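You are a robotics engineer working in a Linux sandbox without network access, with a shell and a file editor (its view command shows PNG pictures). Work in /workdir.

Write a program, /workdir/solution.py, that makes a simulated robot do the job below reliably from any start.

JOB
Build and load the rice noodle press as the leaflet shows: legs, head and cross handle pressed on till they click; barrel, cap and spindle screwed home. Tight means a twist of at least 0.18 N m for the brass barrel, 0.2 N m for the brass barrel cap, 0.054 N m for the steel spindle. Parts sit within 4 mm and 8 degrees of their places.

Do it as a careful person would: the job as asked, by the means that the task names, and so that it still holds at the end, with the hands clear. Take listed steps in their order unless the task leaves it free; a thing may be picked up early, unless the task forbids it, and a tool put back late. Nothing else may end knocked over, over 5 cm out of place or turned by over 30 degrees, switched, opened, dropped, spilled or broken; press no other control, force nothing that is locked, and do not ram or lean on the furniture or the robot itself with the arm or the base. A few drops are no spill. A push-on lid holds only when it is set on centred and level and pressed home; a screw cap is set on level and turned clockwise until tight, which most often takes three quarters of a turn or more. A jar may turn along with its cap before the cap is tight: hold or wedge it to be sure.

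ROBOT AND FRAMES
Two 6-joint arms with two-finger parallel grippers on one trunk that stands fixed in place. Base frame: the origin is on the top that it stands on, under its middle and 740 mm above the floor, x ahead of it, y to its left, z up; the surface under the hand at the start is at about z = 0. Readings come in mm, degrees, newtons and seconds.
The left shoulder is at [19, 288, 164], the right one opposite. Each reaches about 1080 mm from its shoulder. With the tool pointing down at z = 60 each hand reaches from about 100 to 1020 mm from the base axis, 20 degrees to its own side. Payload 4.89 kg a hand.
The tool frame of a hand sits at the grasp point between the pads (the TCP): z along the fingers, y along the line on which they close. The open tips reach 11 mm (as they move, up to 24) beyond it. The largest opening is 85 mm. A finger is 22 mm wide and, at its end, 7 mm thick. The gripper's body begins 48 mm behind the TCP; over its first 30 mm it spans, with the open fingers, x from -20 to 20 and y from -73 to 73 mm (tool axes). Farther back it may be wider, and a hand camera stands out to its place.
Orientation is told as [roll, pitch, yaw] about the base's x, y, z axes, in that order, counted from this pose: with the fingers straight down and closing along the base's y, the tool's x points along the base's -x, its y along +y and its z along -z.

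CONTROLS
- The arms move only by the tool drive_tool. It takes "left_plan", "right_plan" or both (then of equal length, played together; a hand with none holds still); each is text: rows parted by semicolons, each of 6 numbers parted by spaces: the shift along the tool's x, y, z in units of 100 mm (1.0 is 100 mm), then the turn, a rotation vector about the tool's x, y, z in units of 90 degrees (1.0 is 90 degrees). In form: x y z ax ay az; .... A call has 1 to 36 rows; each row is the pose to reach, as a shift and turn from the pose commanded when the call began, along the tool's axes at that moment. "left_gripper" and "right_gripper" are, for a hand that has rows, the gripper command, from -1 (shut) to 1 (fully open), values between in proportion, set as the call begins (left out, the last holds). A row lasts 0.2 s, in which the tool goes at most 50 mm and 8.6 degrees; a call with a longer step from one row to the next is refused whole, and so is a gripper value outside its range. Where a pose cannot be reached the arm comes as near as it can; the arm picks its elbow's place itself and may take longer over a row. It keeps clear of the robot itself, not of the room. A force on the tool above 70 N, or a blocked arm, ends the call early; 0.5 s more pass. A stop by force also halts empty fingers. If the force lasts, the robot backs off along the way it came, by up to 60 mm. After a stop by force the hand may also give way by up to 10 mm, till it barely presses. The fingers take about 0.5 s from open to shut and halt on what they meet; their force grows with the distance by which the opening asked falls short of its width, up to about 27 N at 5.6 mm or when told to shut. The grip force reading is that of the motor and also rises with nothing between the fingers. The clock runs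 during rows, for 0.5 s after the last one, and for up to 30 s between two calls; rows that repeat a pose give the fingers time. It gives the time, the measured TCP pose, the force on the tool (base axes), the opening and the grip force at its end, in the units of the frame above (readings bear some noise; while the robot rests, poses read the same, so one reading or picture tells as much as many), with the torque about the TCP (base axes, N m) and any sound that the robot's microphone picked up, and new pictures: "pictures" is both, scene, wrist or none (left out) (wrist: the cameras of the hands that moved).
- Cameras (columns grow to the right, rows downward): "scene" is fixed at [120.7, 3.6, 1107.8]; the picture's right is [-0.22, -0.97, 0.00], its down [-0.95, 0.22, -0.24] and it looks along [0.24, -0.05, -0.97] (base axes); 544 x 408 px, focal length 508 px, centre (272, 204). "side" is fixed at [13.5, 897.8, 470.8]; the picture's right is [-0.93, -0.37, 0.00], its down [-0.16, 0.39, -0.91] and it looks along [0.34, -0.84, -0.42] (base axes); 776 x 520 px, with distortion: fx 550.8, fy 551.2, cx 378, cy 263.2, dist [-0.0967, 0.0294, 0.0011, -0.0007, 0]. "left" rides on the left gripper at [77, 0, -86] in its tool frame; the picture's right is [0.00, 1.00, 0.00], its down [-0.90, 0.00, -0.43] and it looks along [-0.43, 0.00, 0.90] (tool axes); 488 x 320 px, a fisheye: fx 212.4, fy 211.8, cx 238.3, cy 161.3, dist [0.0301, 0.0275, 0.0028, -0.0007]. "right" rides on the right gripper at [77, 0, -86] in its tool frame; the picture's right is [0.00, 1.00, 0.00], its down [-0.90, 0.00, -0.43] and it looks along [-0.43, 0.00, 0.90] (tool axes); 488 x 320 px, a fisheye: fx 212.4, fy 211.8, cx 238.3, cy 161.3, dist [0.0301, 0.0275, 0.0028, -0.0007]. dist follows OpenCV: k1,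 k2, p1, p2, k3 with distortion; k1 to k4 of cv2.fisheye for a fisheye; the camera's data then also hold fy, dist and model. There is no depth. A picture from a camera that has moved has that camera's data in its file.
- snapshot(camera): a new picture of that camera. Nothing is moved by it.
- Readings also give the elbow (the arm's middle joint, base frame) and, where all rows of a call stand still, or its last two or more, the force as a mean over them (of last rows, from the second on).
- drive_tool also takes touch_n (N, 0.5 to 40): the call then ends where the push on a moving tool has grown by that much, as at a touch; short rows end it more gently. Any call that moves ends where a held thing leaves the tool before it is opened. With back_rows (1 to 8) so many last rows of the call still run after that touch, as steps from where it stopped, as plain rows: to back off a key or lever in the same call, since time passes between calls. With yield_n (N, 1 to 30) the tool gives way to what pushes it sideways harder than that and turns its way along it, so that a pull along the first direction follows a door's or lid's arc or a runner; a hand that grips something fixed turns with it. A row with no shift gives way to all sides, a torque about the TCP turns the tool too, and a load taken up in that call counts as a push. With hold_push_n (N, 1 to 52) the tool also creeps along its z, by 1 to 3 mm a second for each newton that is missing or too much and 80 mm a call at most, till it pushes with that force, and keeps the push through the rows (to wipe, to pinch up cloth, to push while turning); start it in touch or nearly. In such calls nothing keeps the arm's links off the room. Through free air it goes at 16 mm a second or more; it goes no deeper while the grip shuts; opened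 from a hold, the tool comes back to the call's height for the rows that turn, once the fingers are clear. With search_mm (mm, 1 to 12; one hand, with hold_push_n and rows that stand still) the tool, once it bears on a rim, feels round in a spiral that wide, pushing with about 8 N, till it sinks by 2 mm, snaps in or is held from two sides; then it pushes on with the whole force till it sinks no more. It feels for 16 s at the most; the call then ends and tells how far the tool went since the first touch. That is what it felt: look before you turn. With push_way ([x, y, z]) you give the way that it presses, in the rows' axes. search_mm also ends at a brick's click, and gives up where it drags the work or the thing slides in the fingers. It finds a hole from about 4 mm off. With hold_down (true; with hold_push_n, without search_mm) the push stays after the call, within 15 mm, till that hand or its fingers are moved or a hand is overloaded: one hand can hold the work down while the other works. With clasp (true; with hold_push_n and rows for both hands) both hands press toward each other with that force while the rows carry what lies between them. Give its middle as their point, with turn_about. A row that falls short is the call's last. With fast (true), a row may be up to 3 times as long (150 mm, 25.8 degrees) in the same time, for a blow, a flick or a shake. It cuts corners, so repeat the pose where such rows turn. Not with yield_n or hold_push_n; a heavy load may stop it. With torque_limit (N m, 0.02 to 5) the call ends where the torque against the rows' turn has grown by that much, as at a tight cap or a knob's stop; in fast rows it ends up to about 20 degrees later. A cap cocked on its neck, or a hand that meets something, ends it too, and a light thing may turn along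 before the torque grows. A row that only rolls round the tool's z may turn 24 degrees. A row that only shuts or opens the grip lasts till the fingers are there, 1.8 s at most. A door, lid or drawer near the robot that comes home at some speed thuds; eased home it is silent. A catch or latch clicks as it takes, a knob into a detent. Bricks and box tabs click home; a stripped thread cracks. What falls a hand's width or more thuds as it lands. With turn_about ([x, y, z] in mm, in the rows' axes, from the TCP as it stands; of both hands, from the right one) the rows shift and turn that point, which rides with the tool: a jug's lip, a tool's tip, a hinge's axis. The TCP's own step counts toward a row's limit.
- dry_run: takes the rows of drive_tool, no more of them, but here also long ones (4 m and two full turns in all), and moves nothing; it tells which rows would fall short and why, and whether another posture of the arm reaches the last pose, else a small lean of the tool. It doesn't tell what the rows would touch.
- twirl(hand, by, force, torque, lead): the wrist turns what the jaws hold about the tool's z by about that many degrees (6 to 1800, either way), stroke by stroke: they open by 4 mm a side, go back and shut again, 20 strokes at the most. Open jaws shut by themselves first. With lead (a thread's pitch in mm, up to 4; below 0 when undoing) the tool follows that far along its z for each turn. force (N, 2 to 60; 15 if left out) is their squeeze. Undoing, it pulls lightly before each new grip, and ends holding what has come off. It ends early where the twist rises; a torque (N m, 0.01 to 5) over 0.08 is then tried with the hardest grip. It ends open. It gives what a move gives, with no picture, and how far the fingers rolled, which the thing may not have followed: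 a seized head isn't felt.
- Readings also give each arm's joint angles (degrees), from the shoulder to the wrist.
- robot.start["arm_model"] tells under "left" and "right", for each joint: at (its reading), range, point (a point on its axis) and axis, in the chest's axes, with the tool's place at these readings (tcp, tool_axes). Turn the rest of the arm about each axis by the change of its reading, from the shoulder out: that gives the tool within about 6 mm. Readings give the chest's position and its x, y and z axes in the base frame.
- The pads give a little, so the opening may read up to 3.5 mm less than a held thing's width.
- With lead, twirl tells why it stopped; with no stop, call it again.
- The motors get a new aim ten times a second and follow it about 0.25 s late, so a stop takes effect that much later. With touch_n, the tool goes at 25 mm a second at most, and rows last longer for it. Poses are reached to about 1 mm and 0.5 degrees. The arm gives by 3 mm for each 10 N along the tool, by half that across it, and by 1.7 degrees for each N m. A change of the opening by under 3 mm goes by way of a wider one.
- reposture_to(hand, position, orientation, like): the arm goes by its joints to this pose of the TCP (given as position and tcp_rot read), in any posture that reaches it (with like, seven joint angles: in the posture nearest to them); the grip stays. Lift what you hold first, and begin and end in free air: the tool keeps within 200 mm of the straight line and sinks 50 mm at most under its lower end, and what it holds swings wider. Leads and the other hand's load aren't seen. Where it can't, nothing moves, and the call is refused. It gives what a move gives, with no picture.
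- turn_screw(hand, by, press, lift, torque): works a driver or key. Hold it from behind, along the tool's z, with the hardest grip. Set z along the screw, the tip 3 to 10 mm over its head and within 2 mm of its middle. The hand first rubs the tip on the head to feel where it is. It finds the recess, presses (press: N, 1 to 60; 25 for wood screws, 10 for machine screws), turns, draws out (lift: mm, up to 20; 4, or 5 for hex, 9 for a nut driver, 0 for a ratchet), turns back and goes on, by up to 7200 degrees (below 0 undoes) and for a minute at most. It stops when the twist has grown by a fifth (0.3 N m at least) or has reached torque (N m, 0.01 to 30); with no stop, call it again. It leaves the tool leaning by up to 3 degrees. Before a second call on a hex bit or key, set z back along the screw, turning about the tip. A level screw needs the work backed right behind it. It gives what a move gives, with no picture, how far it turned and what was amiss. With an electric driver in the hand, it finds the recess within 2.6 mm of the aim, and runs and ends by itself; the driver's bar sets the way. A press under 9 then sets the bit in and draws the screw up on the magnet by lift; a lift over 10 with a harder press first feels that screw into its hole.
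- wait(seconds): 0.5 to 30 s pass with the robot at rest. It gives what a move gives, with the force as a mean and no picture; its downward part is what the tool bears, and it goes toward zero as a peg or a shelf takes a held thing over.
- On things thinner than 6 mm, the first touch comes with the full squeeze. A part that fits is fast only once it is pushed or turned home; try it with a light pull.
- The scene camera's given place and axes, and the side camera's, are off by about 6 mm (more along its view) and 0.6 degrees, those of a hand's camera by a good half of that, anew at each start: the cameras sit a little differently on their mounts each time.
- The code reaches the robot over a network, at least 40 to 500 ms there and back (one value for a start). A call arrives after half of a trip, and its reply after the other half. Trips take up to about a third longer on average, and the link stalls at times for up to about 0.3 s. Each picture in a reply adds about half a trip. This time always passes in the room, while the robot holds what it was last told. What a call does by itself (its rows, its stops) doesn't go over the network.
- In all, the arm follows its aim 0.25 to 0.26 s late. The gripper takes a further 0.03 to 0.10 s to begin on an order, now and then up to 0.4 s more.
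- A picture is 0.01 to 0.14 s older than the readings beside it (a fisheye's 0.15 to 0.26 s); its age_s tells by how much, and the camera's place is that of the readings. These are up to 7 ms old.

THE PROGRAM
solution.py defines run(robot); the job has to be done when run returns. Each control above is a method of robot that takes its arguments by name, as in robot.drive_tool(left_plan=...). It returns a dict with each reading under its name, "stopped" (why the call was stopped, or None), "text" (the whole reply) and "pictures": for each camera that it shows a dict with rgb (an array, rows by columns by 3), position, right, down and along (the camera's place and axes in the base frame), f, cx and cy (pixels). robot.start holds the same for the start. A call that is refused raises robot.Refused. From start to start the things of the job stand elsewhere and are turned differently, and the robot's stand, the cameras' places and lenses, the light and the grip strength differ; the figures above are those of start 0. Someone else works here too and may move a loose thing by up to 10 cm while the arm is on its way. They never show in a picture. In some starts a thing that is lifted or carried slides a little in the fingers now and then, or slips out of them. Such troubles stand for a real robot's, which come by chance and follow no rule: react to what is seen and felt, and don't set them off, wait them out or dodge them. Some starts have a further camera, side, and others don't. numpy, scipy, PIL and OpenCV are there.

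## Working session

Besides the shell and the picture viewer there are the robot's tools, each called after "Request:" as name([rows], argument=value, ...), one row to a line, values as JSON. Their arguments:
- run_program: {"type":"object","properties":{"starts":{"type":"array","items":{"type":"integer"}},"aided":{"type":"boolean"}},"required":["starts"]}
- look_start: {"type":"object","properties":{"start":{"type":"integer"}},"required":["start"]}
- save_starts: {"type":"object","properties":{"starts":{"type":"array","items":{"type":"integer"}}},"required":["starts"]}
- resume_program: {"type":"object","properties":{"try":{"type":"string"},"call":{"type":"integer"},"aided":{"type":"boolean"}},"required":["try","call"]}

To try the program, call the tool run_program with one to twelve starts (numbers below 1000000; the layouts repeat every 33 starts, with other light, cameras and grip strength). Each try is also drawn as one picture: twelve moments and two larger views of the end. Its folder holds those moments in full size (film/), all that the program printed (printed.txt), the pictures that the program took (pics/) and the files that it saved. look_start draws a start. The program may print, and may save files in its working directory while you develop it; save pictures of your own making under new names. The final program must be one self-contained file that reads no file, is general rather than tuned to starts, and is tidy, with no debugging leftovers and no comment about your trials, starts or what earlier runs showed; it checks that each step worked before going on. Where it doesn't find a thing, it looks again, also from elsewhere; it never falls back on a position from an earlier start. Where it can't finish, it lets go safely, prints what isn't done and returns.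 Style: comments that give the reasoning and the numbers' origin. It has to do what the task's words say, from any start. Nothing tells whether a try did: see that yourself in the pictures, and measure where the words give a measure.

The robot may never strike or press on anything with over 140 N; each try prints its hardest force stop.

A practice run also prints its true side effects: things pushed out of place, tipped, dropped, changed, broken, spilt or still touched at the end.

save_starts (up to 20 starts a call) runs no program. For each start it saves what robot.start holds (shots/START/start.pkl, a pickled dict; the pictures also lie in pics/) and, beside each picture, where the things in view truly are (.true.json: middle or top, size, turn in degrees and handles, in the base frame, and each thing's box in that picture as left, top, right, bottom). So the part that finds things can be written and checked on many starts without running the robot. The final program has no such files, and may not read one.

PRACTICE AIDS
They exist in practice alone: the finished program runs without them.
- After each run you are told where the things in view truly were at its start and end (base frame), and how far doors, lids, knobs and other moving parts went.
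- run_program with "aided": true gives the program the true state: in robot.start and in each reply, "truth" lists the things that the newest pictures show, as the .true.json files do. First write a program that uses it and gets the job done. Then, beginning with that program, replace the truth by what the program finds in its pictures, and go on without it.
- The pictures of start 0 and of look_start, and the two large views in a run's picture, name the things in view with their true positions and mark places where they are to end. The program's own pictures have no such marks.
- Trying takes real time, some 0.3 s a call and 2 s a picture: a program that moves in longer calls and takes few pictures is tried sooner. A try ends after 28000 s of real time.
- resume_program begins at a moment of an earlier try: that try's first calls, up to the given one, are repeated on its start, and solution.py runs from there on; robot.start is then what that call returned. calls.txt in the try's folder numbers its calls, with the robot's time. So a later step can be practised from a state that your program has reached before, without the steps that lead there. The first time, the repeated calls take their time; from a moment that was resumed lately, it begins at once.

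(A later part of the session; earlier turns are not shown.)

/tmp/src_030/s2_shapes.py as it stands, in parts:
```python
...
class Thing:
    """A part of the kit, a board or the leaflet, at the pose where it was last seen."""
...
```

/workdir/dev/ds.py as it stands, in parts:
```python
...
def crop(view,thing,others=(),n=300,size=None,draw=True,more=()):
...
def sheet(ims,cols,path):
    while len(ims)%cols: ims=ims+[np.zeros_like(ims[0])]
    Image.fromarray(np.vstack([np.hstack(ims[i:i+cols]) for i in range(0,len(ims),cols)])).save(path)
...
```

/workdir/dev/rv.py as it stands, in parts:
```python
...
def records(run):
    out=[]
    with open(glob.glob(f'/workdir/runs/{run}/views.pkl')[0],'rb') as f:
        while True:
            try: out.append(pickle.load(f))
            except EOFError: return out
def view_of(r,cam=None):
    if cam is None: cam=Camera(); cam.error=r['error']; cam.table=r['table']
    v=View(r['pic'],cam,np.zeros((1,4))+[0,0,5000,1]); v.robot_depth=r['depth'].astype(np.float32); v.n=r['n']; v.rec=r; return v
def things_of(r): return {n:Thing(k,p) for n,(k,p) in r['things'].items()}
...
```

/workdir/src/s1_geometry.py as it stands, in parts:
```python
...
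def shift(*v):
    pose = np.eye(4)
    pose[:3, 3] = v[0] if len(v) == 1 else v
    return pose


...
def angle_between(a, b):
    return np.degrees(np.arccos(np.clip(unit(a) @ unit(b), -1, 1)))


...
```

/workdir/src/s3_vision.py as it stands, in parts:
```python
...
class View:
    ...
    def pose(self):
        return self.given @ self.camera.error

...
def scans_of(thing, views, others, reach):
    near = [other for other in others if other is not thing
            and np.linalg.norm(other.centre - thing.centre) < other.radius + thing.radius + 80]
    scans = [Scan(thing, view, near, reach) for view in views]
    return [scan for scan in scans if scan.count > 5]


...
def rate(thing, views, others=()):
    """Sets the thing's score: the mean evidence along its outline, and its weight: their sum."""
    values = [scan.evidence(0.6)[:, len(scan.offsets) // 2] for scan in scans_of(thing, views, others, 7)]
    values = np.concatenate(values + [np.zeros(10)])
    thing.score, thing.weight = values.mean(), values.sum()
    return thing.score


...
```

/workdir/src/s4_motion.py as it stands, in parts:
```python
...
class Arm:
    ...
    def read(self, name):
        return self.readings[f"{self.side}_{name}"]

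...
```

Request:
run_program(starts=[8,18,24,28,22,15,4,5,7,9,10,16], aided=true)

```text
start 8: the program ran to its end; ended at 1061 s after 539 calls; force stops 0; side effects: none; picture: runs/032_start8/film.png
truly, at the start (base frame, mm): noodle press base middle [304.0, 22.0, 11.0], turned -90.0 degrees; noodle dish middle [205.0, 186.0, 21.0], turned -174.0 degrees; pierced brass disc middle [212.0, -169.0, 23.0], turned -86.0 degrees; rice dough roll middle [500.0, -304.0, 17.0], turned -108.0 degrees; wooden piston middle [155.0, -295.0, 13.0], turned 17.0 degrees; steel leg middle [407.0, 339.0, 50.0], turned -90.0 degrees; steel leg middle [407.0, 269.0, 50.0], turned -90.0 degrees; steel leg middle [407.0, 199.0, 50.0], turned -90.0 degrees; three-armed press head middle [293.0, 368.0, 24.0], turned -63.0 degrees; brass barrel middle [221.0, -447.0, 25.0], turned -2.0 degrees; brass barrel cap middle [394.0, -169.0, 23.0], turned 17.0 degrees; steel spindle middle [444.0, -233.0, 32.0], turned 176.0 degrees; cross handle middle [307.0, -307.0, 27.0], turned -86.0 degrees; noodle press leaflet middle [612.0, 60.0, 133.0], turned -87.0 degrees; press barrel board middle [308.0, -252.0, 17.0], turned -86.0 degrees; press frame board middle [317.0, 289.0, 12.0], turned -90.0 degrees
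truly, at the end (base frame, mm): noodle press base middle [304.0, 22.0, 11.0], turned -90.0 degrees; noodle dish middle [304.0, 21.0, 19.0], turned -171.0 degrees; pierced brass disc middle [305.0, 21.0, 83.0], turned -80.0 degrees; rice dough roll middle [304.0, 21.0, 103.0], turned -59.0 degrees; wooden piston middle [304.0, 22.0, 133.0], turned 20.0 degrees; steel leg middle [268.0, -40.0, 47.0], turned -126.0 degrees; steel leg middle [268.0, 84.0, 47.0], turned -104.0 degrees; steel leg middle [376.0, 22.0, 47.0], turned -93.0 degrees; three-armed press head middle [322.0, 22.0, 85.0], turned -90.0 degrees; brass barrel middle [304.0, 22.0, 120.0], turned -159.0 degrees; brass barrel cap middle [304.0, 22.0, 156.0], turned 32.0 degrees; steel spindle middle [304.0, 22.0, 179.0], turned -154.0 degrees; cross handle middle [304.0, 22.0, 209.0], turned -89.0 degrees

start 18: the program ran to its end; ended at 2309 s after 907 calls; force stops 0; side effects: none; picture: runs/032_start18/film.png
truly, at the start (base frame, mm): noodle press base middle [333.0, 42.0, 11.0], turned -88.0 degrees; noodle dish middle [238.0, 245.0, 21.0], turned 13.0 degrees; pierced brass disc middle [238.0, -150.0, 23.0], turned -90.0 degrees; rice dough roll middle [154.0, 1.0, 17.0], turned 112.0 degrees; wooden piston middle [212.0, -239.0, 25.0], turned 85.0 degrees; steel leg middle [446.0, 373.0, 50.0], turned -89.0 degrees; steel leg middle [447.0, 303.0, 50.0], turned -89.0 degrees; steel leg middle [448.0, 233.0, 50.0], turned -89.0 degrees; three-armed press head middle [272.0, 419.0, 24.0], turned 82.0 degrees; brass barrel middle [401.0, -442.0, 25.0], turned -3.0 degrees; brass barrel cap middle [448.0, -182.0, 23.0], turned -131.0 degrees; steel spindle middle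 [161.0, -190.0, 32.0], turned -17.0 degrees; cross handle middle [323.0, -295.0, 27.0], turned -90.0 degrees; noodle press leaflet middle [650.0, 24.0, 133.0], turned -92.0 degrees; press barrel board middle [328.0, -240.0, 17.0], turned -90.0 degrees; press frame board middle [357.0, 322.0, 12.0], turned -89.0 degrees
truly, at the end (base frame, mm): noodle press base middle [332.0, 42.0, 11.0], turned -89.0 degrees; noodle dish middle [331.0, 42.0, 19.0], turned -10.0 degrees; pierced brass disc middle [332.0, 41.0, 83.0], turned -93.0 degrees; rice dough roll middle [333.0, 41.0, 103.0], turned 96.0 degrees; steel leg middle [404.0, 44.0, 47.0], turned -119.0 degrees; steel leg middle [298.0, -21.0, 47.0], turned -122.0 degrees; steel leg middle [295.0, 104.0, 47.0], turned -102.0 degrees; three-armed press head middle [323.0, 58.0, 85.0], turned 31.0 degrees; brass barrel middle [332.0, 42.0, 120.0], turned -2.0 degrees; brass barrel cap middle [332.0, 42.0, 156.0], turned -129.0 degrees; steel spindle middle [332.0, 42.0, 179.0], turned -16.0 degrees; cross handle middle [498.0, 1.0, 11.0], turned -29.0 degrees
Not done: the handle could not be picked up. Not yet in the press: handle.

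start 24: the program ran to its end; ended at 1156 s after 547 calls; force stops 0; side effects: none; picture: runs/032_start24/film.png
truly, at the start (base frame, mm): noodle press base middle [339.0, 20.0, 11.0], turned -84.0 degrees; noodle dish middle [219.0, 230.0, 21.0], turned 18.0 degrees; pierced brass disc middle [238.0, -150.0, 23.0], turned -90.0 degrees; rice dough roll middle [250.0, -354.0, 29.0], turned -163.0 degrees; wooden piston middle [165.0, -288.0, 13.0], turned -48.0 degrees; steel leg middle [420.0, 379.0, 50.0], turned -91.0 degrees; steel leg middle [419.0, 309.0, 50.0], turned -91.0 degrees; steel leg middle [418.0, 239.0, 50.0], turned -91.0 degrees; three-armed press head middle [212.0, 410.0, 26.0], turned -63.0 degrees; brass barrel middle [402.0, -430.0, 25.0], turned -2.0 degrees; brass barrel cap middle [453.0, -153.0, 23.0], turned -143.0 degrees; steel spindle middle [161.0, -218.0, 32.0], turned -154.0 degrees; cross handle middle [323.0, -295.0, 27.0], turned -90.0 degrees; noodle press leaflet middle [636.0, -90.0, 133.0], turned -92.0 degrees; press barrel board middle [328.0, -240.0, 17.0], turned -90.0 degrees; press frame board middle [329.0, 330.0, 12.0], turned -91.0 degrees
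truly, at the end (base frame, mm): noodle press base middle [339.0, 20.0, 11.0], turned -84.0 degrees; noodle dish middle [338.0, 20.0, 19.0], turned 10.0 degrees; pierced brass disc middle [339.0, 20.0, 83.0], turned -86.0 degrees; rice dough roll middle [337.0, 19.0, 103.0], turned -164.0 degrees; wooden piston middle [338.0, 20.0, 133.0], turned -44.0 degrees; steel leg middle [309.0, -46.0, 47.0], turned -149.0 degrees; steel leg middle [297.0, 79.0, 47.0], turned -108.0 degrees; steel leg middle [410.0, 27.0, 47.0], turned -102.0 degrees; three-armed press head middle [357.0, 22.0, 85.0], turned -85.0 degrees; brass barrel middle [339.0, 20.0, 120.0], turned 55.0 degrees; brass barrel cap middle [339.0, 20.0, 156.0], turned -144.0 degrees; steel spindle middle [339.0, 20.0, 179.0], turned -149.0 degrees; cross handle middle [339.0, 20.0, 209.0], turned -84.0 degrees

start 28: the program ran to its end; ended at 1090 s after 533 calls; force stops 0; side effects: none; picture: runs/032_start28/film.png
truly, at the start (base frame, mm): noodle press base middle [252.0, 27.0, 11.0], turned -17.0 degrees; noodle dish middle [220.0, 243.0, 21.0], turned 3.0 degrees; pierced brass disc middle [188.0, -150.0, 23.0], turned -90.0 degrees; rice dough roll middle [324.0, -389.0, 22.0], turned 45.0 degrees; wooden piston middle [275.0, -160.0, 25.0], turned 55.0 degrees; steel leg middle [362.0, 362.0, 50.0], turned -92.0 degrees; steel leg middle [359.0, 292.0, 50.0], turned -92.0 degrees; steel leg middle [357.0, 222.0, 50.0], turned -92.0 degrees; three-armed press head middle [232.0, 403.0, 24.0], turned -156.0 degrees; brass barrel middle [388.0, -165.0, 46.0], turned 129.0 degrees; brass barrel cap middle [406.0, -307.0, 23.0], turned 126.0 degrees; steel spindle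 middle [196.0, -380.0, 32.0], turned 176.0 degrees; cross handle middle [273.0, -295.0, 27.0], turned -90.0 degrees; noodle press leaflet middle [577.0, -61.0, 133.0], turned -91.0 degrees; press barrel board middle [278.0, -240.0, 17.0], turned -90.0 degrees
truly, at the end (base frame, mm): noodle press base middle [251.0, 27.0, 11.0], turned -17.0 degrees; noodle dish middle [250.0, 26.0, 19.0], turned 33.0 degrees; pierced brass disc middle [252.0, 27.0, 83.0], turned -93.0 degrees; rice dough roll middle [251.0, 29.0, 103.0], turned 51.0 degrees; wooden piston middle [251.0, 26.0, 133.0], turned 77.0 degrees; steel leg middle [300.0, -26.0, 47.0], turned -139.0 degrees; steel leg middle [181.0, 12.0, 47.0], turned -128.0 degrees; steel leg middle [273.0, 96.0, 47.0], turned -102.0 degrees; three-armed press head middle [263.0, 14.0, 85.0], turned -138.0 degrees; brass barrel middle [251.0, 27.0, 120.0], turned 123.0 degrees; brass barrel cap middle [251.0, 27.0, 156.0], turned 171.0 degrees; steel spindle middle [251.0, 27.0, 179.0], turned 159.0 degrees; cross handle middle [251.0, 27.0, 209.0], turned -137.0 degrees

start 22: the program ran to its end; ended at 1100 s after 580 calls; force stops 0; side effects: none; picture: runs/032_start22/film.png
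truly, at the start (base frame, mm): noodle press base middle [319.0, -76.0, 11.0], turned -83.0 degrees; noodle dish middle [331.0, 140.0, 21.0], turned 77.0 degrees; pierced brass disc middle [234.0, -264.0, 23.0], turned -82.0 degrees; rice dough roll middle [251.0, -392.0, 29.0], turned 29.0 degrees; wooden piston middle [211.0, -463.0, 22.0], turned -61.0 degrees; steel leg middle [421.0, 275.0, 50.0], turned -97.0 degrees; steel leg middle [413.0, 206.0, 50.0], turned -97.0 degrees; steel leg middle [404.0, 136.0, 50.0], turned -97.0 degrees; three-armed press head middle [468.0, 385.0, 20.0], turned -20.0 degrees; brass barrel middle [138.0, -297.0, 34.0], turned -100.0 degrees; brass barrel cap middle [493.0, -431.0, 19.0], turned 146.0 degrees; steel spindle middle [391.0, -392.0, 44.0], turned -18.0 degrees; cross handle middle [338.0, -396.0, 27.0], turned -82.0 degrees; noodle press leaflet middle [630.0, -96.0, 133.0], turned -85.0 degrees; press barrel board middle [335.0, -341.0, 17.0], turned -82.0 degrees; press frame board middle [326.0, 237.0, 12.0], turned -97.0 degrees
truly, at the end (base frame, mm): noodle press base middle [319.0, -76.0, 11.0], turned -84.0 degrees; noodle dish middle [319.0, -75.0, 19.0], turned 68.0 degrees; pierced brass disc middle [319.0, -76.0, 83.0], turned -80.0 degrees; rice dough roll middle [318.0, -77.0, 103.0], turned 27.0 degrees; wooden piston middle [318.0, -75.0, 133.0], turned -56.0 degrees; steel leg middle [290.0, -142.0, 47.0], turned -152.0 degrees; steel leg middle [276.0, -18.0, 47.0], turned -109.0 degrees; steel leg middle [390.0, -68.0, 47.0], turned -93.0 degrees; three-armed press head middle [337.0, -74.0, 85.0], turned -84.0 degrees; brass barrel middle [319.0, -76.0, 120.0], turned -127.0 degrees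; brass barrel cap middle [319.0, -76.0, 156.0], turned 171.0 degrees; steel spindle middle [319.0, -76.0, 179.0], turned 18.0 degrees; cross handle middle [319.0, -76.0, 209.0], turned -23.0 degrees

start 15: the program ran to its end; ended at 966 s after 456 calls; force stops 0; side effects: none; picture: runs/032_start15/film.png
truly, at the start (base frame, mm): noodle press base middle [341.0, -86.0, 11.0], turned -87.0 degrees; noodle dish middle [154.0, 188.0, 16.0], turned 46.0 degrees; pierced brass disc middle [238.0, -250.0, 23.0], turned -90.0 degrees; rice dough roll middle [402.0, -490.0, 17.0], turned -179.0 degrees; wooden piston middle [229.0, -354.0, 25.0], turned 101.0 degrees; steel leg middle [400.0, 257.0, 50.0], turned -87.0 degrees; steel leg middle [404.0, 187.0, 50.0], turned -87.0 degrees; steel leg middle [408.0, 117.0, 50.0], turned -87.0 degrees; three-armed press head middle [532.0, 252.0, 12.0], turned -94.0 degrees; brass barrel middle [391.0, -263.0, 46.0], turned -11.0 degrees; brass barrel cap middle [250.0, -513.0, 11.0], turned 85.0 degrees; steel spindle middle [387.0, -424.0, 44.0], turned 79.0 degrees; cross handle middle [323.0, -395.0, 27.0], turned -90.0 degrees; press barrel board middle [328.0, -340.0, 17.0], turned -90.0 degrees; noodle press leaflet middle [644.0, -159.0, 133.0], turned -87.0 degrees; press frame board middle [313.0, 202.0, 12.0], turned -87.0 degrees
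truly, at the end (base frame, mm): noodle press base middle [341.0, -86.0, 11.0], turned -88.0 degrees; noodle dish middle [341.0, -85.0, 19.0], turned 104.0 degrees; pierced brass disc middle [342.0, -86.0, 83.0], turned -88.0 degrees; rice dough roll middle [340.0, -84.0, 103.0], turned -174.0 degrees; wooden piston middle [229.0, -354.0, 25.0], turned 101.0 degrees; steel leg middle [308.0, -150.0, 47.0], turned -116.0 degrees; steel leg middle [303.0, -26.0, 47.0], turned -108.0 degrees; steel leg middle [413.0, -84.0, 47.0], turned -88.0 degrees; three-armed press head middle [359.0, -86.0, 85.0], turned -88.0 degrees; brass barrel middle [341.0, -86.0, 120.0], turned -11.0 degrees; brass barrel cap middle [250.0, -513.0, 11.0], turned 85.0 degrees; steel spindle middle [387.0, -424.0, 44.0], turned 79.0 degrees; cross handle middle [323.0, -395.0, 27.0], turned -90.0 degrees
Not done: the dough is nowhere to be seen. Not yet in the press: dough, piston, cap, spindle, handle.

start 4: the program ran to its end; ended at 1130 s after 568 calls; force stops 0; side effects: none; picture: runs/032_start4/film.png
truly, at the start (base frame, mm): noodle press base middle [317.0, 46.0, 11.0], turned -89.0 degrees; noodle dish middle [207.0, 218.0, 21.0], turned 111.0 degrees; pierced brass disc middle [238.0, -150.0, 23.0], turned -90.0 degrees; rice dough roll middle [207.0, -207.0, 29.0], turned -178.0 degrees; wooden piston middle [500.0, -236.0, 13.0], turned -86.0 degrees; steel leg middle [418.0, 360.0, 50.0], turned -90.0 degrees; steel leg middle [418.0, 290.0, 50.0], turned -90.0 degrees; steel leg middle [418.0, 220.0, 50.0], turned -90.0 degrees; three-armed press head middle [297.0, 443.0, 24.0], turned -93.0 degrees; brass barrel middle [409.0, -365.0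, 46.0], turned 131.0 degrees; brass barrel cap middle [151.0, -312.0, 11.0], turned -57.0 degrees; steel spindle middle [477.0, -140.0, 32.0], turned -24.0 degrees; cross handle middle [323.0, -295.0, 27.0], turned -90.0 degrees; noodle press leaflet middle [604.0, 140.0, 133.0], turned -97.0 degrees; press barrel board middle [328.0, -240.0, 17.0], turned -90.0 degrees; press frame board middle [328.0, 310.0, 12.0], turned -90.0 degrees
truly, at the end (base frame, mm): noodle press base middle [317.0, 46.0, 11.0], turned -90.0 degrees; noodle dish middle [316.0, 47.0, 19.0], turned 97.0 degrees; pierced brass disc middle [316.0, 45.0, 83.0], turned -89.0 degrees; rice dough roll middle [319.0, 43.0, 103.0], turned 180.0 degrees; wooden piston middle [318.0, 46.0, 133.0], turned -54.0 degrees; steel leg middle [282.0, -17.0, 47.0], turned -132.0 degrees; steel leg middle [281.0, 108.0, 47.0], turned -114.0 degrees; steel leg middle [389.0, 47.0, 47.0], turned -102.0 degrees; three-armed press head middle [335.0, 46.0, 85.0], turned -89.0 degrees; brass barrel middle [317.0, 46.0, 120.0], turned 173.0 degrees; brass barrel cap middle [317.0, 46.0, 156.0], turned 109.0 degrees; steel spindle middle [317.0, 46.0, 179.0], turned -8.0 degrees; cross handle middle [317.0, 46.0, 209.0], turned -89.0 degrees

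start 5: the program ran to its end; ended at 917 s after 395 calls; force stops 0; side effects: none; picture: runs/032_start5/film.png
truly, at the start (base frame, mm): noodle press base middle [337.0, 11.0, 11.0], turned -94.0 degrees; noodle dish middle [224.0, 237.0, 19.0], turned 142.0 degrees; pierced brass disc middle [237.0, -189.0, 23.0], turned -81.0 degrees; rice dough roll middle [214.0, -425.0, 17.0], turned -106.0 degrees; wooden piston middle [421.0, -152.0, 25.0], turned -24.0 degrees; steel leg middle [450.0, 382.0, 50.0], turned -89.0 degrees; steel leg middle [452.0, 312.0, 50.0], turned -89.0 degrees; steel leg middle [454.0, 242.0, 50.0], turned -89.0 degrees; three-armed press head middle [232.0, 459.0, 24.0], turned 118.0 degrees; brass barrel middle [507.0, -281.0, 34.0], turned 115.0 degrees; brass barrel cap middle [345.0, -427.0, 11.0], turned 103.0 degrees; steel spindle middle [147.0, -149.0, 32.0], turned 80.0 degrees; cross handle middle [344.0, -318.0, 27.0], turned -81.0 degrees; noodle press leaflet middle [648.0, 19.0, 133.0], turned -88.0 degrees; press barrel board middle [340.0, -263.0, 17.0], turned -81.0 degrees
truly, at the end (base frame, mm): noodle press base middle [337.0, 11.0, 11.0], turned -94.0 degrees; noodle dish middle [337.0, 13.0, 19.0], turned -155.0 degrees; pierced brass disc middle [337.0, 11.0, 83.0], turned -81.0 degrees; rice dough roll middle [338.0, 9.0, 103.0], turned -108.0 degrees; wooden piston middle [421.0, -152.0, 25.0], turned -24.0 degrees; steel leg middle [296.0, -48.0, 47.0], turned -124.0 degrees; steel leg middle [305.0, 76.0, 47.0], turned -119.0 degrees; steel leg middle [408.0, 6.0, 47.0], turned -109.0 degrees; three-armed press head middle [326.0, -3.0, 85.0], turned 146.0 degrees;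 brass barrel middle [337.0, 11.0, 120.0], turned 125.0 degrees; brass barrel cap middle [345.0, -427.0, 11.0], turned 103.0 degrees; steel spindle middle [147.0, -149.0, 32.0], turned 80.0 degrees; cross handle middle [344.0, -318.0, 27.0], turned -81.0 degrees
Not done: the dough is nowhere to be seen. Not yet in the press: dough, piston, cap, spindle, handle.

start 7: the program ran to its end; ended at 1027 s after 483 calls; force stops 0; side effects: none; picture: runs/032_start7/film.png
truly, at the start (base frame, mm): noodle press base middle [275.0, 28.0, 11.0], turned -97.0 degrees; noodle dish middle [90.0, 225.0, 9.0], turned -95.0 degrees; pierced brass disc middle [193.0, -171.0, 23.0], turned -83.0 degrees; rice dough roll middle [403.0, -224.0, 29.0], turned 148.0 degrees; wooden piston middle [257.0, -169.0, 25.0], turned 86.0 degrees; steel leg middle [375.0, 358.0, 50.0], turned -91.0 degrees; steel leg middle [374.0, 288.0, 50.0], turned -91.0 degrees; steel leg middle [373.0, 218.0, 50.0], turned -91.0 degrees; three-armed press head middle [278.0, 471.0, 24.0], turned 3.0 degrees; brass barrel middle [91.0, -302.0, 34.0], turned -92.0 degrees; brass barrel cap middle [100.0, -148.0, 11.0], turned -92.0 degrees; steel spindle middle [336.0, -263.0, 44.0], turned -7.0 degrees; cross handle middle [295.0, -304.0, 27.0], turned -83.0 degrees; noodle press leaflet middle [569.0, 27.0, 133.0], turned -88.0 degrees; press barrel board middle [293.0, -249.0, 17.0], turned -83.0 degrees
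truly, at the end (base frame, mm): noodle press base middle [275.0, 28.0, 11.0], turned -97.0 degrees; noodle dish middle [274.0, 26.0, 19.0], turned -102.0 degrees; pierced brass disc middle [275.0, 27.0, 83.0], turned -87.0 degrees; rice dough roll middle [273.0, 28.0, 103.0], turned 164.0 degrees; wooden piston middle [275.0, 28.0, 133.0], turned 93.0 degrees; steel leg middle [346.0, 19.0, 47.0], turned -129.0 degrees; steel leg middle [232.0, -30.0, 47.0], turned -139.0 degrees; steel leg middle [247.0, 94.0, 47.0], turned -110.0 degrees; three-armed press head middle [268.0, 44.0, 85.0], turned 23.0 degrees; brass barrel middle [275.0, 28.0, 120.0], turned -120.0 degrees; brass barrel cap middle [275.0, 28.0, 156.0], turned -29.0 degrees; steel spindle middle [275.0, 28.0, 179.0], turned 17.0 degrees; cross handle middle [275.0, 28.0, 209.0], turned -96.0 degrees

start 9: the program ran to its end; ended at 989 s after 459 calls; force stops 0; side effects: none; picture: runs/032_start9/film.png
truly, at the start (base frame, mm): noodle press base middle [299.0, 25.0, 11.0], turned -86.0 degrees; noodle dish middle [243.0, 217.0, 21.0], turned 123.0 degrees; pierced brass disc middle [240.0, -138.0, 23.0], turned -90.0 degrees; rice dough roll middle [340.0, -189.0, 29.0], turned 66.0 degrees; wooden piston middle [168.0, -250.0, 13.0], turned 53.0 degrees; steel leg middle [445.0, 373.0, 50.0], turned -87.0 degrees; steel leg middle [449.0, 303.0, 50.0], turned -87.0 degrees; steel leg middle [452.0, 233.0, 50.0], turned -87.0 degrees; three-armed press head middle [244.0, 405.0, 24.0], turned -127.0 degrees; brass barrel middle [148.0, -159.0, 34.0], turned 149.0 degrees; brass barrel cap middle [254.0, -310.0, 23.0], turned 113.0 degrees; steel spindle middle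 [170.0, -322.0, 32.0], turned -85.0 degrees; cross handle middle [324.0, -283.0, 27.0], turned -90.0 degrees; noodle press leaflet middle [646.0, -1.0, 133.0], turned -87.0 degrees; press frame board middle [358.0, 318.0, 12.0], turned -87.0 degrees; press barrel board middle [330.0, -228.0, 17.0], turned -90.0 degrees
truly, at the end (base frame, mm): noodle press base middle [299.0, 25.0, 11.0], turned -86.0 degrees; noodle dish middle [298.0, 26.0, 19.0], turned 113.0 degrees; pierced brass disc middle [299.0, 25.0, 83.0], turned -87.0 degrees; rice dough roll middle [299.0, 23.0, 103.0], turned 66.0 degrees; wooden piston middle [299.0, 25.0, 133.0], turned 65.0 degrees; steel leg middle [267.0, -40.0, 47.0], turned -124.0 degrees; steel leg middle [259.0, 85.0, 47.0], turned -102.0 degrees; steel leg middle [371.0, 30.0, 47.0], turned -99.0 degrees; three-armed press head middle [317.0, 26.0, 85.0], turned -87.0 degrees; brass barrel middle [299.0, 25.0, 120.0], turned 164.0 degrees; brass barrel cap middle [299.0, 25.0, 156.0], turned 117.0 degrees; steel spindle middle [299.0, 25.0, 179.0], turned -96.0 degrees; cross handle middle [299.0, 25.0, 209.0], turned -86.0 degrees

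start 10: the program ran to its end; ended at 1062 s after 518 calls; force stops 0; side effects: none; picture: runs/032_start10/film.png
truly, at the start (base frame, mm): noodle press base middle [323.0, 17.0, 11.0], turned -100.0 degrees; noodle dish middle [179.0, 275.0, 17.0], turned 170.0 degrees; pierced brass disc middle [238.0, -150.0, 23.0], turned -90.0 degrees; rice dough roll middle [317.0, -178.0, 29.0], turned 63.0 degrees; wooden piston middle [188.0, -251.0, 21.0], turned -38.0 degrees; steel leg middle [421.0, 356.0, 50.0], turned -93.0 degrees; steel leg middle [417.0, 286.0, 50.0], turned -93.0 degrees; steel leg middle [413.0, 216.0, 50.0], turned -93.0 degrees; three-armed press head middle [302.0, 431.0, 24.0], turned 56.0 degrees; brass barrel middle [449.0, -183.0, 46.0], turned 28.0 degrees; brass barrel cap middle [417.0, -337.0, 23.0], turned 91.0 degrees; steel spindle middle [208.0, -395.0, 32.0], turned 169.0 degrees; cross handle middle [323.0, -295.0, 27.0], turned -90.0 degrees; noodle press leaflet middle [645.0, 44.0, 133.0], turned -86.0 degrees; press frame board middle [328.0, 311.0, 12.0], turned -93.0 degrees; press barrel board middle [328.0, -240.0, 17.0], turned -90.0 degrees
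truly, at the end (base frame, mm): noodle press base middle [323.0, 18.0, 11.0], turned -101.0 degrees; noodle dish middle [325.0, 18.0, 19.0], turned -150.0 degrees; pierced brass disc middle [324.0, 17.0, 83.0], turned -91.0 degrees; rice dough roll middle [327.0, 17.0, 103.0], turned 60.0 degrees; wooden piston middle [324.0, 18.0, 133.0], turned -33.0 degrees; steel leg middle [394.0, 4.0, 47.0], turned -107.0 degrees; steel leg middle [276.0, -37.0, 47.0], turned -130.0 degrees; steel leg middle [299.0, 85.0, 47.0], turned -109.0 degrees; three-armed press head middle [317.0, 35.0, 85.0], turned 19.0 degrees; brass barrel middle [323.0, 18.0, 120.0], turned 29.0 degrees; brass barrel cap middle [323.0, 18.0, 156.0], turned 83.0 degrees; steel spindle middle [323.0, 18.0, 179.0], turned 172.0 degrees; cross handle middle [323.0, 18.0, 209.0], turned -101.0 degrees

start 16: the program ran to its end; ended at 1052 s after 529 calls; force stops 0; side effects: none; picture: runs/032_start16/film.png
truly, at the start (base frame, mm): noodle press base middle [336.0, -22.0, 11.0], turned -102.0 degrees; noodle dish middle [318.0, 171.0, 21.0], turned -1.0 degrees; pierced brass disc middle [249.0, -211.0, 23.0], turned -89.0 degrees; rice dough roll middle [169.0, -215.0, 17.0], turned 126.0 degrees; wooden piston middle [217.0, -454.0, 13.0], turned 114.0 degrees; steel leg middle [402.0, 322.0, 50.0], turned -86.0 degrees; steel leg middle [407.0, 252.0, 50.0], turned -86.0 degrees; steel leg middle [412.0, 182.0, 50.0], turned -86.0 degrees; three-armed press head middle [218.0, 368.0, 24.0], turned 119.0 degrees; brass barrel middle [500.0, -384.0, 39.0], turned -38.0 degrees; brass barrel cap middle [397.0, -244.0, 23.0], turned -105.0 degrees; steel spindle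 middle [416.0, -183.0, 44.0], turned 177.0 degrees; cross handle middle [337.0, -355.0, 27.0], turned -89.0 degrees; noodle press leaflet middle [602.0, -15.0, 133.0], turned -90.0 degrees; press barrel board middle [341.0, -300.0, 17.0], turned -89.0 degrees
truly, at the end (base frame, mm): noodle press base middle [336.0, -22.0, 11.0], turned -102.0 degrees; noodle dish middle [335.0, -21.0, 19.0], turned -12.0 degrees; pierced brass disc middle [336.0, -22.0, 83.0], turned -89.0 degrees; rice dough roll middle [336.0, -22.0, 103.0], turned 120.0 degrees; wooden piston middle [336.0, -21.0, 133.0], turned 116.0 degrees; steel leg middle [406.0, -36.0, 47.0], turned -113.0 degrees; steel leg middle [288.0, -75.0, 47.0], turned -110.0 degrees; steel leg middle [313.0, 47.0, 47.0], turned -86.0 degrees; three-armed press head middle [324.0, -35.0, 85.0], turned 138.0 degrees; brass barrel middle [336.0, -22.0, 120.0], turned -78.0 degrees; brass barrel cap middle [336.0, -22.0, 156.0], turned -107.0 degrees; steel spindle middle [336.0, -22.0, 179.0], turned 180.0 degrees; cross handle middle [336.0, -22.0, 209.0], turned -102.0 degrees
```

```bash
cd /workdir; for s in 8 18 24 28 22 15 4 5 7 9 10 16; do echo "== $s"; grep -v "press \[\|confirm\|PLAN\|\] load\|\] lower True\|\] seated\|survey" runs/032_start$s/notes.txt | cut -c1-170 | head -24; tail -3 runs/032_start$s/notes.txt | head -2| cut -c1-100; done
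```

```text
== 8
[153|299] inspect barrel 1.19 tilt 89 err[-0.1  0.  -1. ] tilt 89/90
[217|425] screwed barrel twists [0.04, 0.04, -0.06, -0.02, 0.01, 0.03, 0.22, 0.53] clicked 0
[277|554] GRIP FAILED 0.0 [-0.2 -0.5 -0.5]
[279|558] SEARCH piston
[283|563] found piston [  82.6 -235.7   13. ] 1.24 tilt 0 err[-0.4  0.3 -0. ] tilt 0/0
[379|749] screwed cap twists [0.04, 0.02, 0.04, 0.01, -0.02, 0.23, 0.46] clicked 1
[461|880] screwed spindle twists [-0.02, 0.0, 0.03, 0.01, 0.02, 0.03, -0.02, 0.11, 0.24] clicked 0
[539|1061] END real 2252 cpu 140 rss 327 vm
[533|1044] press [354.  22.  81.] 4.5  -> 4
[537|1054] press [304.  21. 216.] 4.5 + -> 5
== 18
[36|67] SEARCH barrel
[40|104] found barrel [ 401.  -441.    24.9] 1.24 tilt 90 err[-0.   1.  -0.1] tilt 90/90
[190|391] inspect barrel 1.69 tilt 90 err[ 1.2  0.5 -1.3] tilt 90/90
[255|516] screwed barrel twists [0.0, 0.02, 0.0, 0.06, 0.04, 0.07, 0.24, 0.47] clicked 0
[377|765] screwed cap twists [0.02, 0.02, 0.08, 0.01, 0.0, 0.5] clicked 0
[453|895] screwed spindle twists [0.0, 0.0, -0.01, -0.01, 0.0, -0.02, 0.0, 0.14] clicked 3
[479|953] !! ['heard: thud', 'stopped in row 8 (right hand): the held thing left the tool; the commanded pose is now the measured one']
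[479|953] RAISE the handle has slipped out of the fingers
[479|953] SLIP [('handle', array([ 375. , -116.7,  238.1]))]
[480|955] SEARCH handle
[484|961] found handle [ 348.  -244.3   22.4] 0.98 tilt 94 err[-1.   0.7 -0.6] tilt 94/90
[488|971] inspect handle 0.91 tilt 90 err[-0.8  1.  -0.6] tilt 90/90
[488|971] SHOVE handle
[493|1000] SEARCH handle
[497|1006] found handle [ 344.6 -237.7   20.1] 0.70 tilt 9 err[-0.4  0.3 -2.9] tilt 9/90
[501|1015] inspect handle 0.62 tilt 5 err[ 0.3 -0.1 -2.3] tilt 5/90
[508|1037] GRIP FAILED 16.0 [-0.2  0.2  0.2]
[510|1040] SEARCH handle
[514|1046] found handle [ 345.1 -236.8   22.8] 0.93 tilt 91 err[ 1.1  0.2 -0.2] tilt 91/90
[518|1056] inspect handle 0.76 tilt 99 err[-0.2  1.3 -0.3] tilt 99/90
[518|1056] SHOVE handle
[522|1083] SEARCH handle
[526|1089] found handle [ 343.  -236.3   23.2] 0.74 tilt 89 err[-1.   0.7  0.2] tilt 89/90
[530|1100] inspect handle 0.73 tilt 16 err[ 0.5  0.2 -2.4] tilt 16/90
[902|2281] SHOVE handle
[906|2303] RAISE the handle could not be picked up
== 24
[116|249] inspect head 0.67 tilt 9 err[ 0.9  0.4 -5.6] tilt 9/9
[177|381] inspect barrel 1.45 tilt 89 err[-0.3 -0.9 -0.2] tilt 89/90
[237|496] screwed barrel twists [-0.03, 0.04, 0.02, 0.0, 0.02, 0.0, 0.27] clicked 0
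[347|709] screwed cap twists [0.04, 0.06, 0.01, -0.01, 0.05, 0.34] clicked 0
[469|951] screwed spindle twists [0.02, 0.05, 0.0, 0.02, -0.01, 0.02, 0.02, 0.09, 0.07, 0.06, 0.22] clicked 0
[547|1155] END real 2306 cpu 141 rss 328 vm
[541|1135] press [308.  60.  81.] 4.5  -> 5
[545|1146] press [387.  25.  82.] 4.5  -> 5
== 28
[119|254] RAISE the head is not in the fingers as it was taken
[119|254] TROUBLE [('head', array([257.8,  29.7, 153.6]))]
[120|257] ASIDE head
[126|270] SEARCH head
[130|277] found head [239.1 280.3  23.2] 0.78 tilt 0 err[ 0.1 -0.3 -0.8] tilt 0/0
[228|451] screwed barrel twists [0.02, -0.01, -0.01, 0.04, -0.02, 0.11, 0.4] clicked 0
[249|499] inspect dough 1.20 tilt 19 err[-0.1  0.6  0.1] tilt 19/25
[361|720] screwed cap twists [0.03, 0.03, 0.02, 0.05, -0.04, 0.5] clicked 0
[448|870] screwed spindle twists [0.02, 0.01, 0.05, 0.0, 0.01, 0.0, 0.0, 0.07, 0.25] clicked 0
[533|1090] END real 2204 cpu 144 rss 343 vm
[528|1070] press [204.  16.  81.] 4.5  -> 5
[532|1083] press [267.  75.  81.] 4.5  -> 5
== 22
[45|114] RAISE the leg 1 is not in the fingers as it was taken
[45|114] TROUBLE [('leg 1', array([389.6, -68.2, 125.7]))]
[46|117] ASIDE leg 1
[52|127] SEARCH leg 1
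[56|133] found leg 1 [420.8  -0.2  35.9] 0.65 tilt 0 err[ 0.8 -0.2 -0.1] tilt 0/0
[112|242]   as_seen head 0.31 moved 2.3 err[ 0.2 -0.2  0.3] tilt 8/8
[132|276] inspect head 0.77 tilt 8 err[0.6 0.  0.4] tilt 8/8
[169|357] !! ['stopped in row 5 (right hand): the held thing left the tool; the commanded pose is now the measured one']
[169|357] RAISE the disc has slipped out of the fingers
[169|357] SLIP [('disc', array([ 237.3, -260.5,   60.6]))]
[170|359] SEARCH disc
[174|365] found disc [ 234.2 -264.9   23. ] 1.09 tilt 0 err[ 0.2 -0.9 -0. ] tilt 0/0
[193|398]   as_seen piston 0.34 moved 1.9 err[ 0.8 -0.9 -4.2] tilt 97/36
[260|499] screwed barrel twists [0.01, -0.04, -0.01, 0.02, 0.05, 0.09, 0.37] clicked 0
[315|622] inspect piston 1.20 tilt 32 err[ 1.4  0.2 -1.8] tilt 32/36
[324|639] !! ['stopped in row 7 (right hand): the held thing left the tool; the commanded pose is now the measured one']
[324|639] RAISE the piston has slipped out of the fingers
[324|639] SLIP [('piston', array([ 214.9, -470.4,  128.6]))]
[325|641] SEARCH piston
[329|646] found piston [ 205.9 -464.4   18.8] 1.23 tilt 27 err[-0.1  0.6 -1.2] tilt 27/24
[333|653] inspect piston 1.16 tilt 28 err[ 0.2  0.4 -0.8] tilt 28/24
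[358|694] inspect cap 1.01 tilt 18 err[ 0.7  0.8 -1.1] tilt 18/16
[414|784] screwed cap twists [0.01, 0.02, 0.04, 0.05, -0.06, 0.17, 0.36] clicked 0
[507|925] screwed spindle twists [0.0, -0.04, 0.04, 0.0, 0.0, 0.0, 0.0, 0.03, 0.07, 0.21] clicked 3
[575|1081] press [289. -35.  80.] 4.5 +++ -> 5
[579|1093] press [368. -69.  81.] 4.5  -> 5
== 15
[45|116] RAISE the leg 1 is not in the fingers as it was taken
[45|116] TROUBLE [('leg 1', array([412.9, -81.8, 125.3]))]
[46|120] ASIDE leg 1
[52|130] SEARCH leg 1
[56|136] found leg 1 [439.4 -21.4  35.9] 0.73 tilt 0 err[-0.6 -0.4 -0.1] tilt 0/0
[121|259] inspect dish 1.28 tilt 10 err[ 0.   0.1 -0.4] tilt 10/11
[194|415]   as_seen base 0.27 moved 5.6 err[-0.   0.2 -1.8] tilt 0/0
[277|549] screwed barrel twists [-0.04, 0.02, 0.08, 0.07, 0.0, 0.22, 0.38] clicked 0
[324|647] NOT SEATED dough err[  0.2  -0.9 -85.7] tilt 1/0 calls 9 clicked 4
[324|647] SEARCH dough
[455|961] RAISE the dough is nowhere to be seen
[456|966] END real 1868 cpu 172 rss 522 vm
[324|647] SEARCH dough
[455|961] RAISE the dough is nowhere to be seen
== 4
[226|417] screwed barrel twists [0.0, 0.0, 0.03, 0.04, 0.05, 0.09, 0.26] clicked 0
[390|766] screwed cap twists [0.01, 0.04, 0.07, 0.0, 0.02, 0.47] clicked 0
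[476|902] screwed spindle twists [0.0, 0.0, -0.01, 0.03, -0.05, 0.03, 0.03, 0.0, 0.24] clicked 1
[568|1130] END real 2292 cpu 135 rss 328 vm
[562|1111] press [292.  88.  81.] 4.5  -> 5
[566|1121] press [368.  46.  80.] 4.5  -> 5
== 5
[98|219] inspect dish 1.50 tilt 16 err[ 0.8 -0.7 -0.8] tilt 16/16
[221|458] screwed barrel twists [0.0, 0.02, -0.07, 0.05, 0.02, 0.19, 0.35] clicked 0
[270|568] NOT SEATED dough err[-0.8 -0.7 -0.8] tilt 1/0 calls 11 clicked 4
[270|568] SHOVE dough
[270|568] RAISE the dough can't be got at where it is
[270|568] TROUBLE []
[270|568] SEARCH dough
[394|907] RAISE the dough is nowhere to be seen
[395|917] END real 1817 cpu 217 rss 507 vm
[270|568] SEARCH dough
[394|907] RAISE the dough is nowhere to be seen
== 7
[90|211]   as_seen head 0.33 moved 6.6 err[-0.5 -0.5 -0.6] tilt 0/0
[221|466] screwed barrel twists [0.01, -0.03, 0.02, 0.02, 0.02, -0.01, 0.32] clicked 0
[337|702] screwed cap twists [0.02, 0.04, 0.06, 0.04, 0.01, 0.14, 0.28] clicked 0
[423|854] screwed spindle twists [0.04, 0.01, 0.0, 0.01, 0.02, -0.02, 0.01, 0.08, 0.15] clicked 1
[483|1026] END real 2003 cpu 121 rss 345 vm
[478|1007] press [246. -13.  81.] 4.5  -> 5
[482|1021] press [255.  73.  81.] 4.5  -> 5
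== 9
[209|437] screwed barrel twists [0.03, 0.02, -0.08, 0.04, 0.01, 0.25] clicked 3
[332|704] screwed cap twists [0.01, 0.03, 0.04, 0.02, 0.01, 0.35] clicked 0
[408|851] screwed spindle twists [0.02, -0.03, 0.01, 0.0, 0.01, -0.04, 0.03, 0.04, 0.3] clicked 0
[459|989] END real 2093 cpu 129 rss 327 vm
[453|967] press [277. -21.  81.] 4.5 +++ -> 5
[457|980] press [271.  66.  81.] 4.5  -> 5
== 10
[95|210] inspect dish 1.37 tilt 14 err[0.6 0.  0.1] tilt 14/14
[224|447] screwed barrel twists [0.02, 0.03, 0.03, 0.0, 0.03, 0.2, 0.27] clicked 0
[265|530] inspect piston 1.28 tilt 29 err[ 0.5  0.6 -1.3] tilt 29/32
[342|669] screwed cap twists [-0.01, 0.01, 0.01, 0.05, 0.0, 0.35] clicked 0
[443|852] screwed spindle twists [-0.01, 0.01, 0.0, 0.03, 0.02, 0.03, 0.01, 0.04, 0.12] clicked 0
[518|1062] END real 2217 cpu 132 rss 342 vm
[513|1044] press [278. -37.  82.] 7  -> 4
[517|1056] press [396.   4.  81.] 7 + -> 5
== 16
[190|387] inspect barrel 0.42 tilt 17 err[ -2.1 -85.8   4.6] tilt 17/0
[192|396]   as_seen barrel 0.04 moved 5.4 err[ -2.1 -85.8   4.6] tilt 17/0
[192|396] SEARCH barrel
[196|403] found barrel [ 502.1 -297.7   34. ] 0.89 tilt 0 err[ 0.1  0.3 -0. ] tilt 0/0
[250|493] screwed barrel twists [0.01, 0.02, 0.01, 0.0, 0.0, 0.25] clicked 0
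[354|684] screwed cap twists [0.01, 0.03, 0.07, 0.02, 0.03, 0.53] clicked 0
[446|838] screwed spindle twists [0.03, 0.02, 0.02, -0.01, 0.01, -0.03, 0.02, 0.06, 0.29] clicked 0
[529|1052] END real 2198 cpu 136 rss 338 vm
[524|1033] press [302. -59.  81.] 4.5  -> 5
[528|1047] press [319.  26.  81.] 4.5  -> 5
```

```bash
cd /workdir && grep -H -A3 "left the tool" runs/*/notes.txt | grep "SLIP\|found\|seated\|SEATED" | cut -c6-190; echo; grep -H "UNCONFIRMED" runs/03[012]*/notes.txt | cut -c6-200; echo; grep -H "\] load" runs/03[02]*/notes.txt | python3 -c "
import sys,re
for l in sys.stdin:
    v=[float(x) for x in re.findall(r'-?\d+\.?\d*',l.split(' d ')[1])[:6]]
    if max(map(abs,v[:3]))>3 or max(map(abs,v[3:]))>4: print(l[5:170].rstrip())"
```

```text
029_start11/notes.txt-[273|551] SLIP [('piston', array([ 261.1, -516.4,  138.8]))]
029_start22/notes.txt-[106|238] SLIP [('leg 2', array([411.7, 205.7, 163.8]))]
030_start13/notes.txt-[177|397] SLIP [('barrel', array([433. , -36.5, 210.4]))]
030_start13/notes.txt-[298|636] SLIP [('piston', array([ 171.3, -191.3,   70.9]))]
030_start14/notes.txt-[98|208] NOT SEATED dish err[ 0.2 -0.2 -0.4] tilt 3/3 calls 3 popped 0
030_start18/notes.txt-[78|172] SLIP [('leg 3', array([445.2, 372.8, 160.8]))]
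030_start22/notes.txt-[44|113] SLIP [('leg 1', array([400.5, -30.2, 136.7]))]
030_start3/notes.txt-[231|510] seated barrel err[ 0.4  0.1 -1.7] tilt 0/0 calls 1 popped 4
032_start18/notes.txt-[479|953] SLIP [('handle', array([ 375. , -116.7,  238.1]))]
032_start22/notes.txt-[169|357] SLIP [('disc', array([ 237.3, -260.5,   60.6]))]
032_start22/notes.txt-[324|639] SLIP [('piston', array([ 214.9, -470.4,  128.6]))]

030_start1/notes.txt:[96|240] load 0.23 UNCONFIRMED d [0.4 0.1 0. ] [-0.  -0.2  0. ] err[-0.5  0.5 -0.8] tilt 0/0
030_start28/notes.txt:[121|255] load -0.12 UNCONFIRMED d [-1.1 -0.2 -0.6] [-0.5 -0.9  0.9] err[ 2.   1.8 -3.9] tilt 1/33
030_start28/notes.txt:[124|262] load -0.14 UNCONFIRMED d [-1.4  0.1 -0.9] [ 1.1  0.1 -1.8] err[ 4.7  0.9 -4. ] tilt 0/33
031_start20/notes.txt:[97|216] load 0.06 UNCONFIRMED d [0.1 0.1 0.4] [-1.6 -0.2  2.7] 
032_start15/notes.txt:[45|116] load 0.27 UNCONFIRMED d [ 0.4  0.1 -0.1] [-0.   0.3  0. ] err[-0.3  0.4 -1. ] tilt 0/1
032_start22/notes.txt:[45|114] load 0.30 UNCONFIRMED d [0.3 0.2 0.1] [ 0.  -0.4  0. ] err[0.4 0.4 0.2] tilt 0/1
032_start28/notes.txt:[119|254] load -0.05 UNCONFIRMED d [ 0.  -0.  -0.3] [ 0.2 -0.8 -0.4] err[-0.   0.  -0.6] tilt 1/17

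030_start13/notes.txt:[676|1489] load 1.02  d [-0.9  0.3 -0.3] [-0.   0.8 -4.9] err[ 0.7 -0.7 -1.5] tilt 1/0
030_start24/notes.txt:[123|277] load 0.41  d [-10.4  -0.1  -3.2] [ -0.  -41.9   0.2] err[  2.2  -5.8 -10.9] tilt 42/44
032_start10/notes.txt:[296|589] load 0.77  d [-2.2  0.4  4.3] [ 0.1 -0.6  0. ] err[ 1.1  1.9 -2.1] tilt 0/2
032_start18/notes.txt:[49|126] load 0.72  d [ 0.9  0.3 21.8] [-0.1  1.1  0. ] err[ 0.2  0.5 -1.1] tilt 1/0
032_start28/notes.txt:[122|261] load 0.76  d [-6.6  0.6 -0. ] [  0.9 -16.1  -2. ] err[ 2.3  0.6 -4.1] tilt 16/17
032_start5/notes.txt:[248|521] load 1.50  d [-5.2 -0.1  2. ] [-0.  -8.2 -0. ] err[ 2.4  0.2 -4.2] tilt 8/0
```

```bash
cd /workdir && cat > /tmp/t9.py <<'E'
exec(open('/workdir/dev/rv.py').read())
ims=[]
for run,lo,hi in (('032_start15',315,324),('032_start5',259,270)):
    R=[r for r in records(run) if lo<r['n']<=hi]
    for r in R[:4]:
        v=view_of(r); T=things_of(r); place=T['base'].pose@shift(0,0,86); th=Thing('dough',place); others=[t for n,t in T.items() if n!='dough']
        tr=[t for t in r['truth'] if t['name']=='rice dough roll']
        a=rate(th,[v],others); sc=scans_of(th,[v],others,7)
        if tr: th.pose=shift(np.r_[tr[0]['centre'][:2],86]); 
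        print(run,r['n'],'%.2f'%a,sc and sc[0].count,'true %.2f'%rate(th,[v],others),tr and tr[0]['centre'],place[:3,3],'angle %.0f dist %.0f'%(angle_between(v.eye-th.centre,Z),np.linalg.norm(v.eye-th.centre)))
        ims.append(crop(v,th,others,300,size=110))
sheet(ims,4,'/tmp/a.png')
E
python3 /tmp/t9.py; grep -n "^#11[0-9] " runs/032_start28/log.txt | cut -c1-220
```

```text
032_start15 316 0.12 29 true 0.08 [340.0, -84.0, 103.0] [340.3 -84.9  84.5] angle 18 dist 242
032_start15 318 -0.17 14 true -0.11 [340.0, -84.0, 103.0] [340.3 -84.9  84.5] angle 35 dist 202
032_start15 320 0.00 [] true 0.00 [340.0, -84.0, 103.0] [340.3 -84.9  84.5] angle 51 dist 203
032_start15 322 0.11 13 true 0.11 [340.0, -84.0, 103.0] [340.3 -84.9  84.5] angle 35 dist 203
032_start5 260 0.10 40 true 0.11 [338.0, 9.0, 103.0] [336.   12.   84.8] angle 11 dist 250
032_start5 262 -0.26 24 true 0.43 [338.0, 9.0, 103.0] [336.   12.   84.8] angle 22 dist 203
032_start5 268 -0.15 25 true 0.22 [338.0, 9.0, 103.0] [336.   12.   84.8] angle 22 dist 202
032_start5 270 0.04 21 true 0.43 [338.0, 9.0, 103.0] [336.   12.   84.8] angle 24 dist 205
159:#110 t=None r1.8 snaps camera=left 
163:#111 t=238.8 r2.1 drive left_plan=3r[-0.00188 0.00689 0.151 0.00122 -0.00015 0.00028] | [259.0, 416.2, 85.9] [-0.3, 29.9, -6.1] F[-1.1, 1.3, 0.3] T-0.02 w76.1 f0.0 
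164:#112 t=242.3 r3.7 drive touch_n=6 left_plan=12r[0 0 0.55 0 0 0] | [231.8, 419.9, 38.3] [-0.3, 29.9, -6.1] F[0.7, -0.2, 0.0] T0.02 w76.1 f0.0 
165:#113 t=243.4 r1.2 drive left_plan=2r[0.0084 -0.00659 -0.0056 0 0 0] | [230.1, 419.0, 39.2] [-0.3, 29.9, -6.1] F[-0.5, -0.8, -0.4] T0.0 w76.1 f0.0 
166:#114 t=244.3 r1.1 drive left_plan=1r[-0.00442 0.00094 -0.00574 0 0 0] | [231.3, 419.1, 40.3] [-0.3, 29.9, -6.1] F[-0.2, -0.2, 0.9] T0.02 w76.1 f0.1 
167:#115 t=245.8 r2.8 drive left_plan=1r[0 0 0 0 0 0] left_gripper=-1.0 | [231.5, 418.9, 40.3] [-0.3, 29.8, -6.1] F[-0.1, -0.6, 2.1] T-0.09 w59.6 f43.8 
168:#116 t=247.8 r3.5 drive left_plan=6r[-0.0207 0.0207 -0.243 0 0 0] | [244.6, 419.1, 59.7] [-0.3, 29.6, -6.1] F[0.2, -0.4, -3.0] T-0.04 w59.6 f42.7 
169:#117 t=249.9 r4.0 drive left_plan=7r[0.349 -0.00224 -0.607 0 0 0] | [245.8, 419.2, 130.5] [-0.3, 29.9, -6.1] F[-0.7, -0.1, -3.3] T-0.01 w59.3 f41.4 
170:#118 t=253.6 r6.8 drive left_plan=14r[-0.356 -3.87 -0.438 0.104 0.00057 -0.186] | [257.8, 29.7, 153.6] [-0.4, 30.0, 13.1] F[-0.4, -0.2, -2.7] T0.03 w59.3 f41.7 
171:#119 t=None r1.9 snaps camera=left 
```

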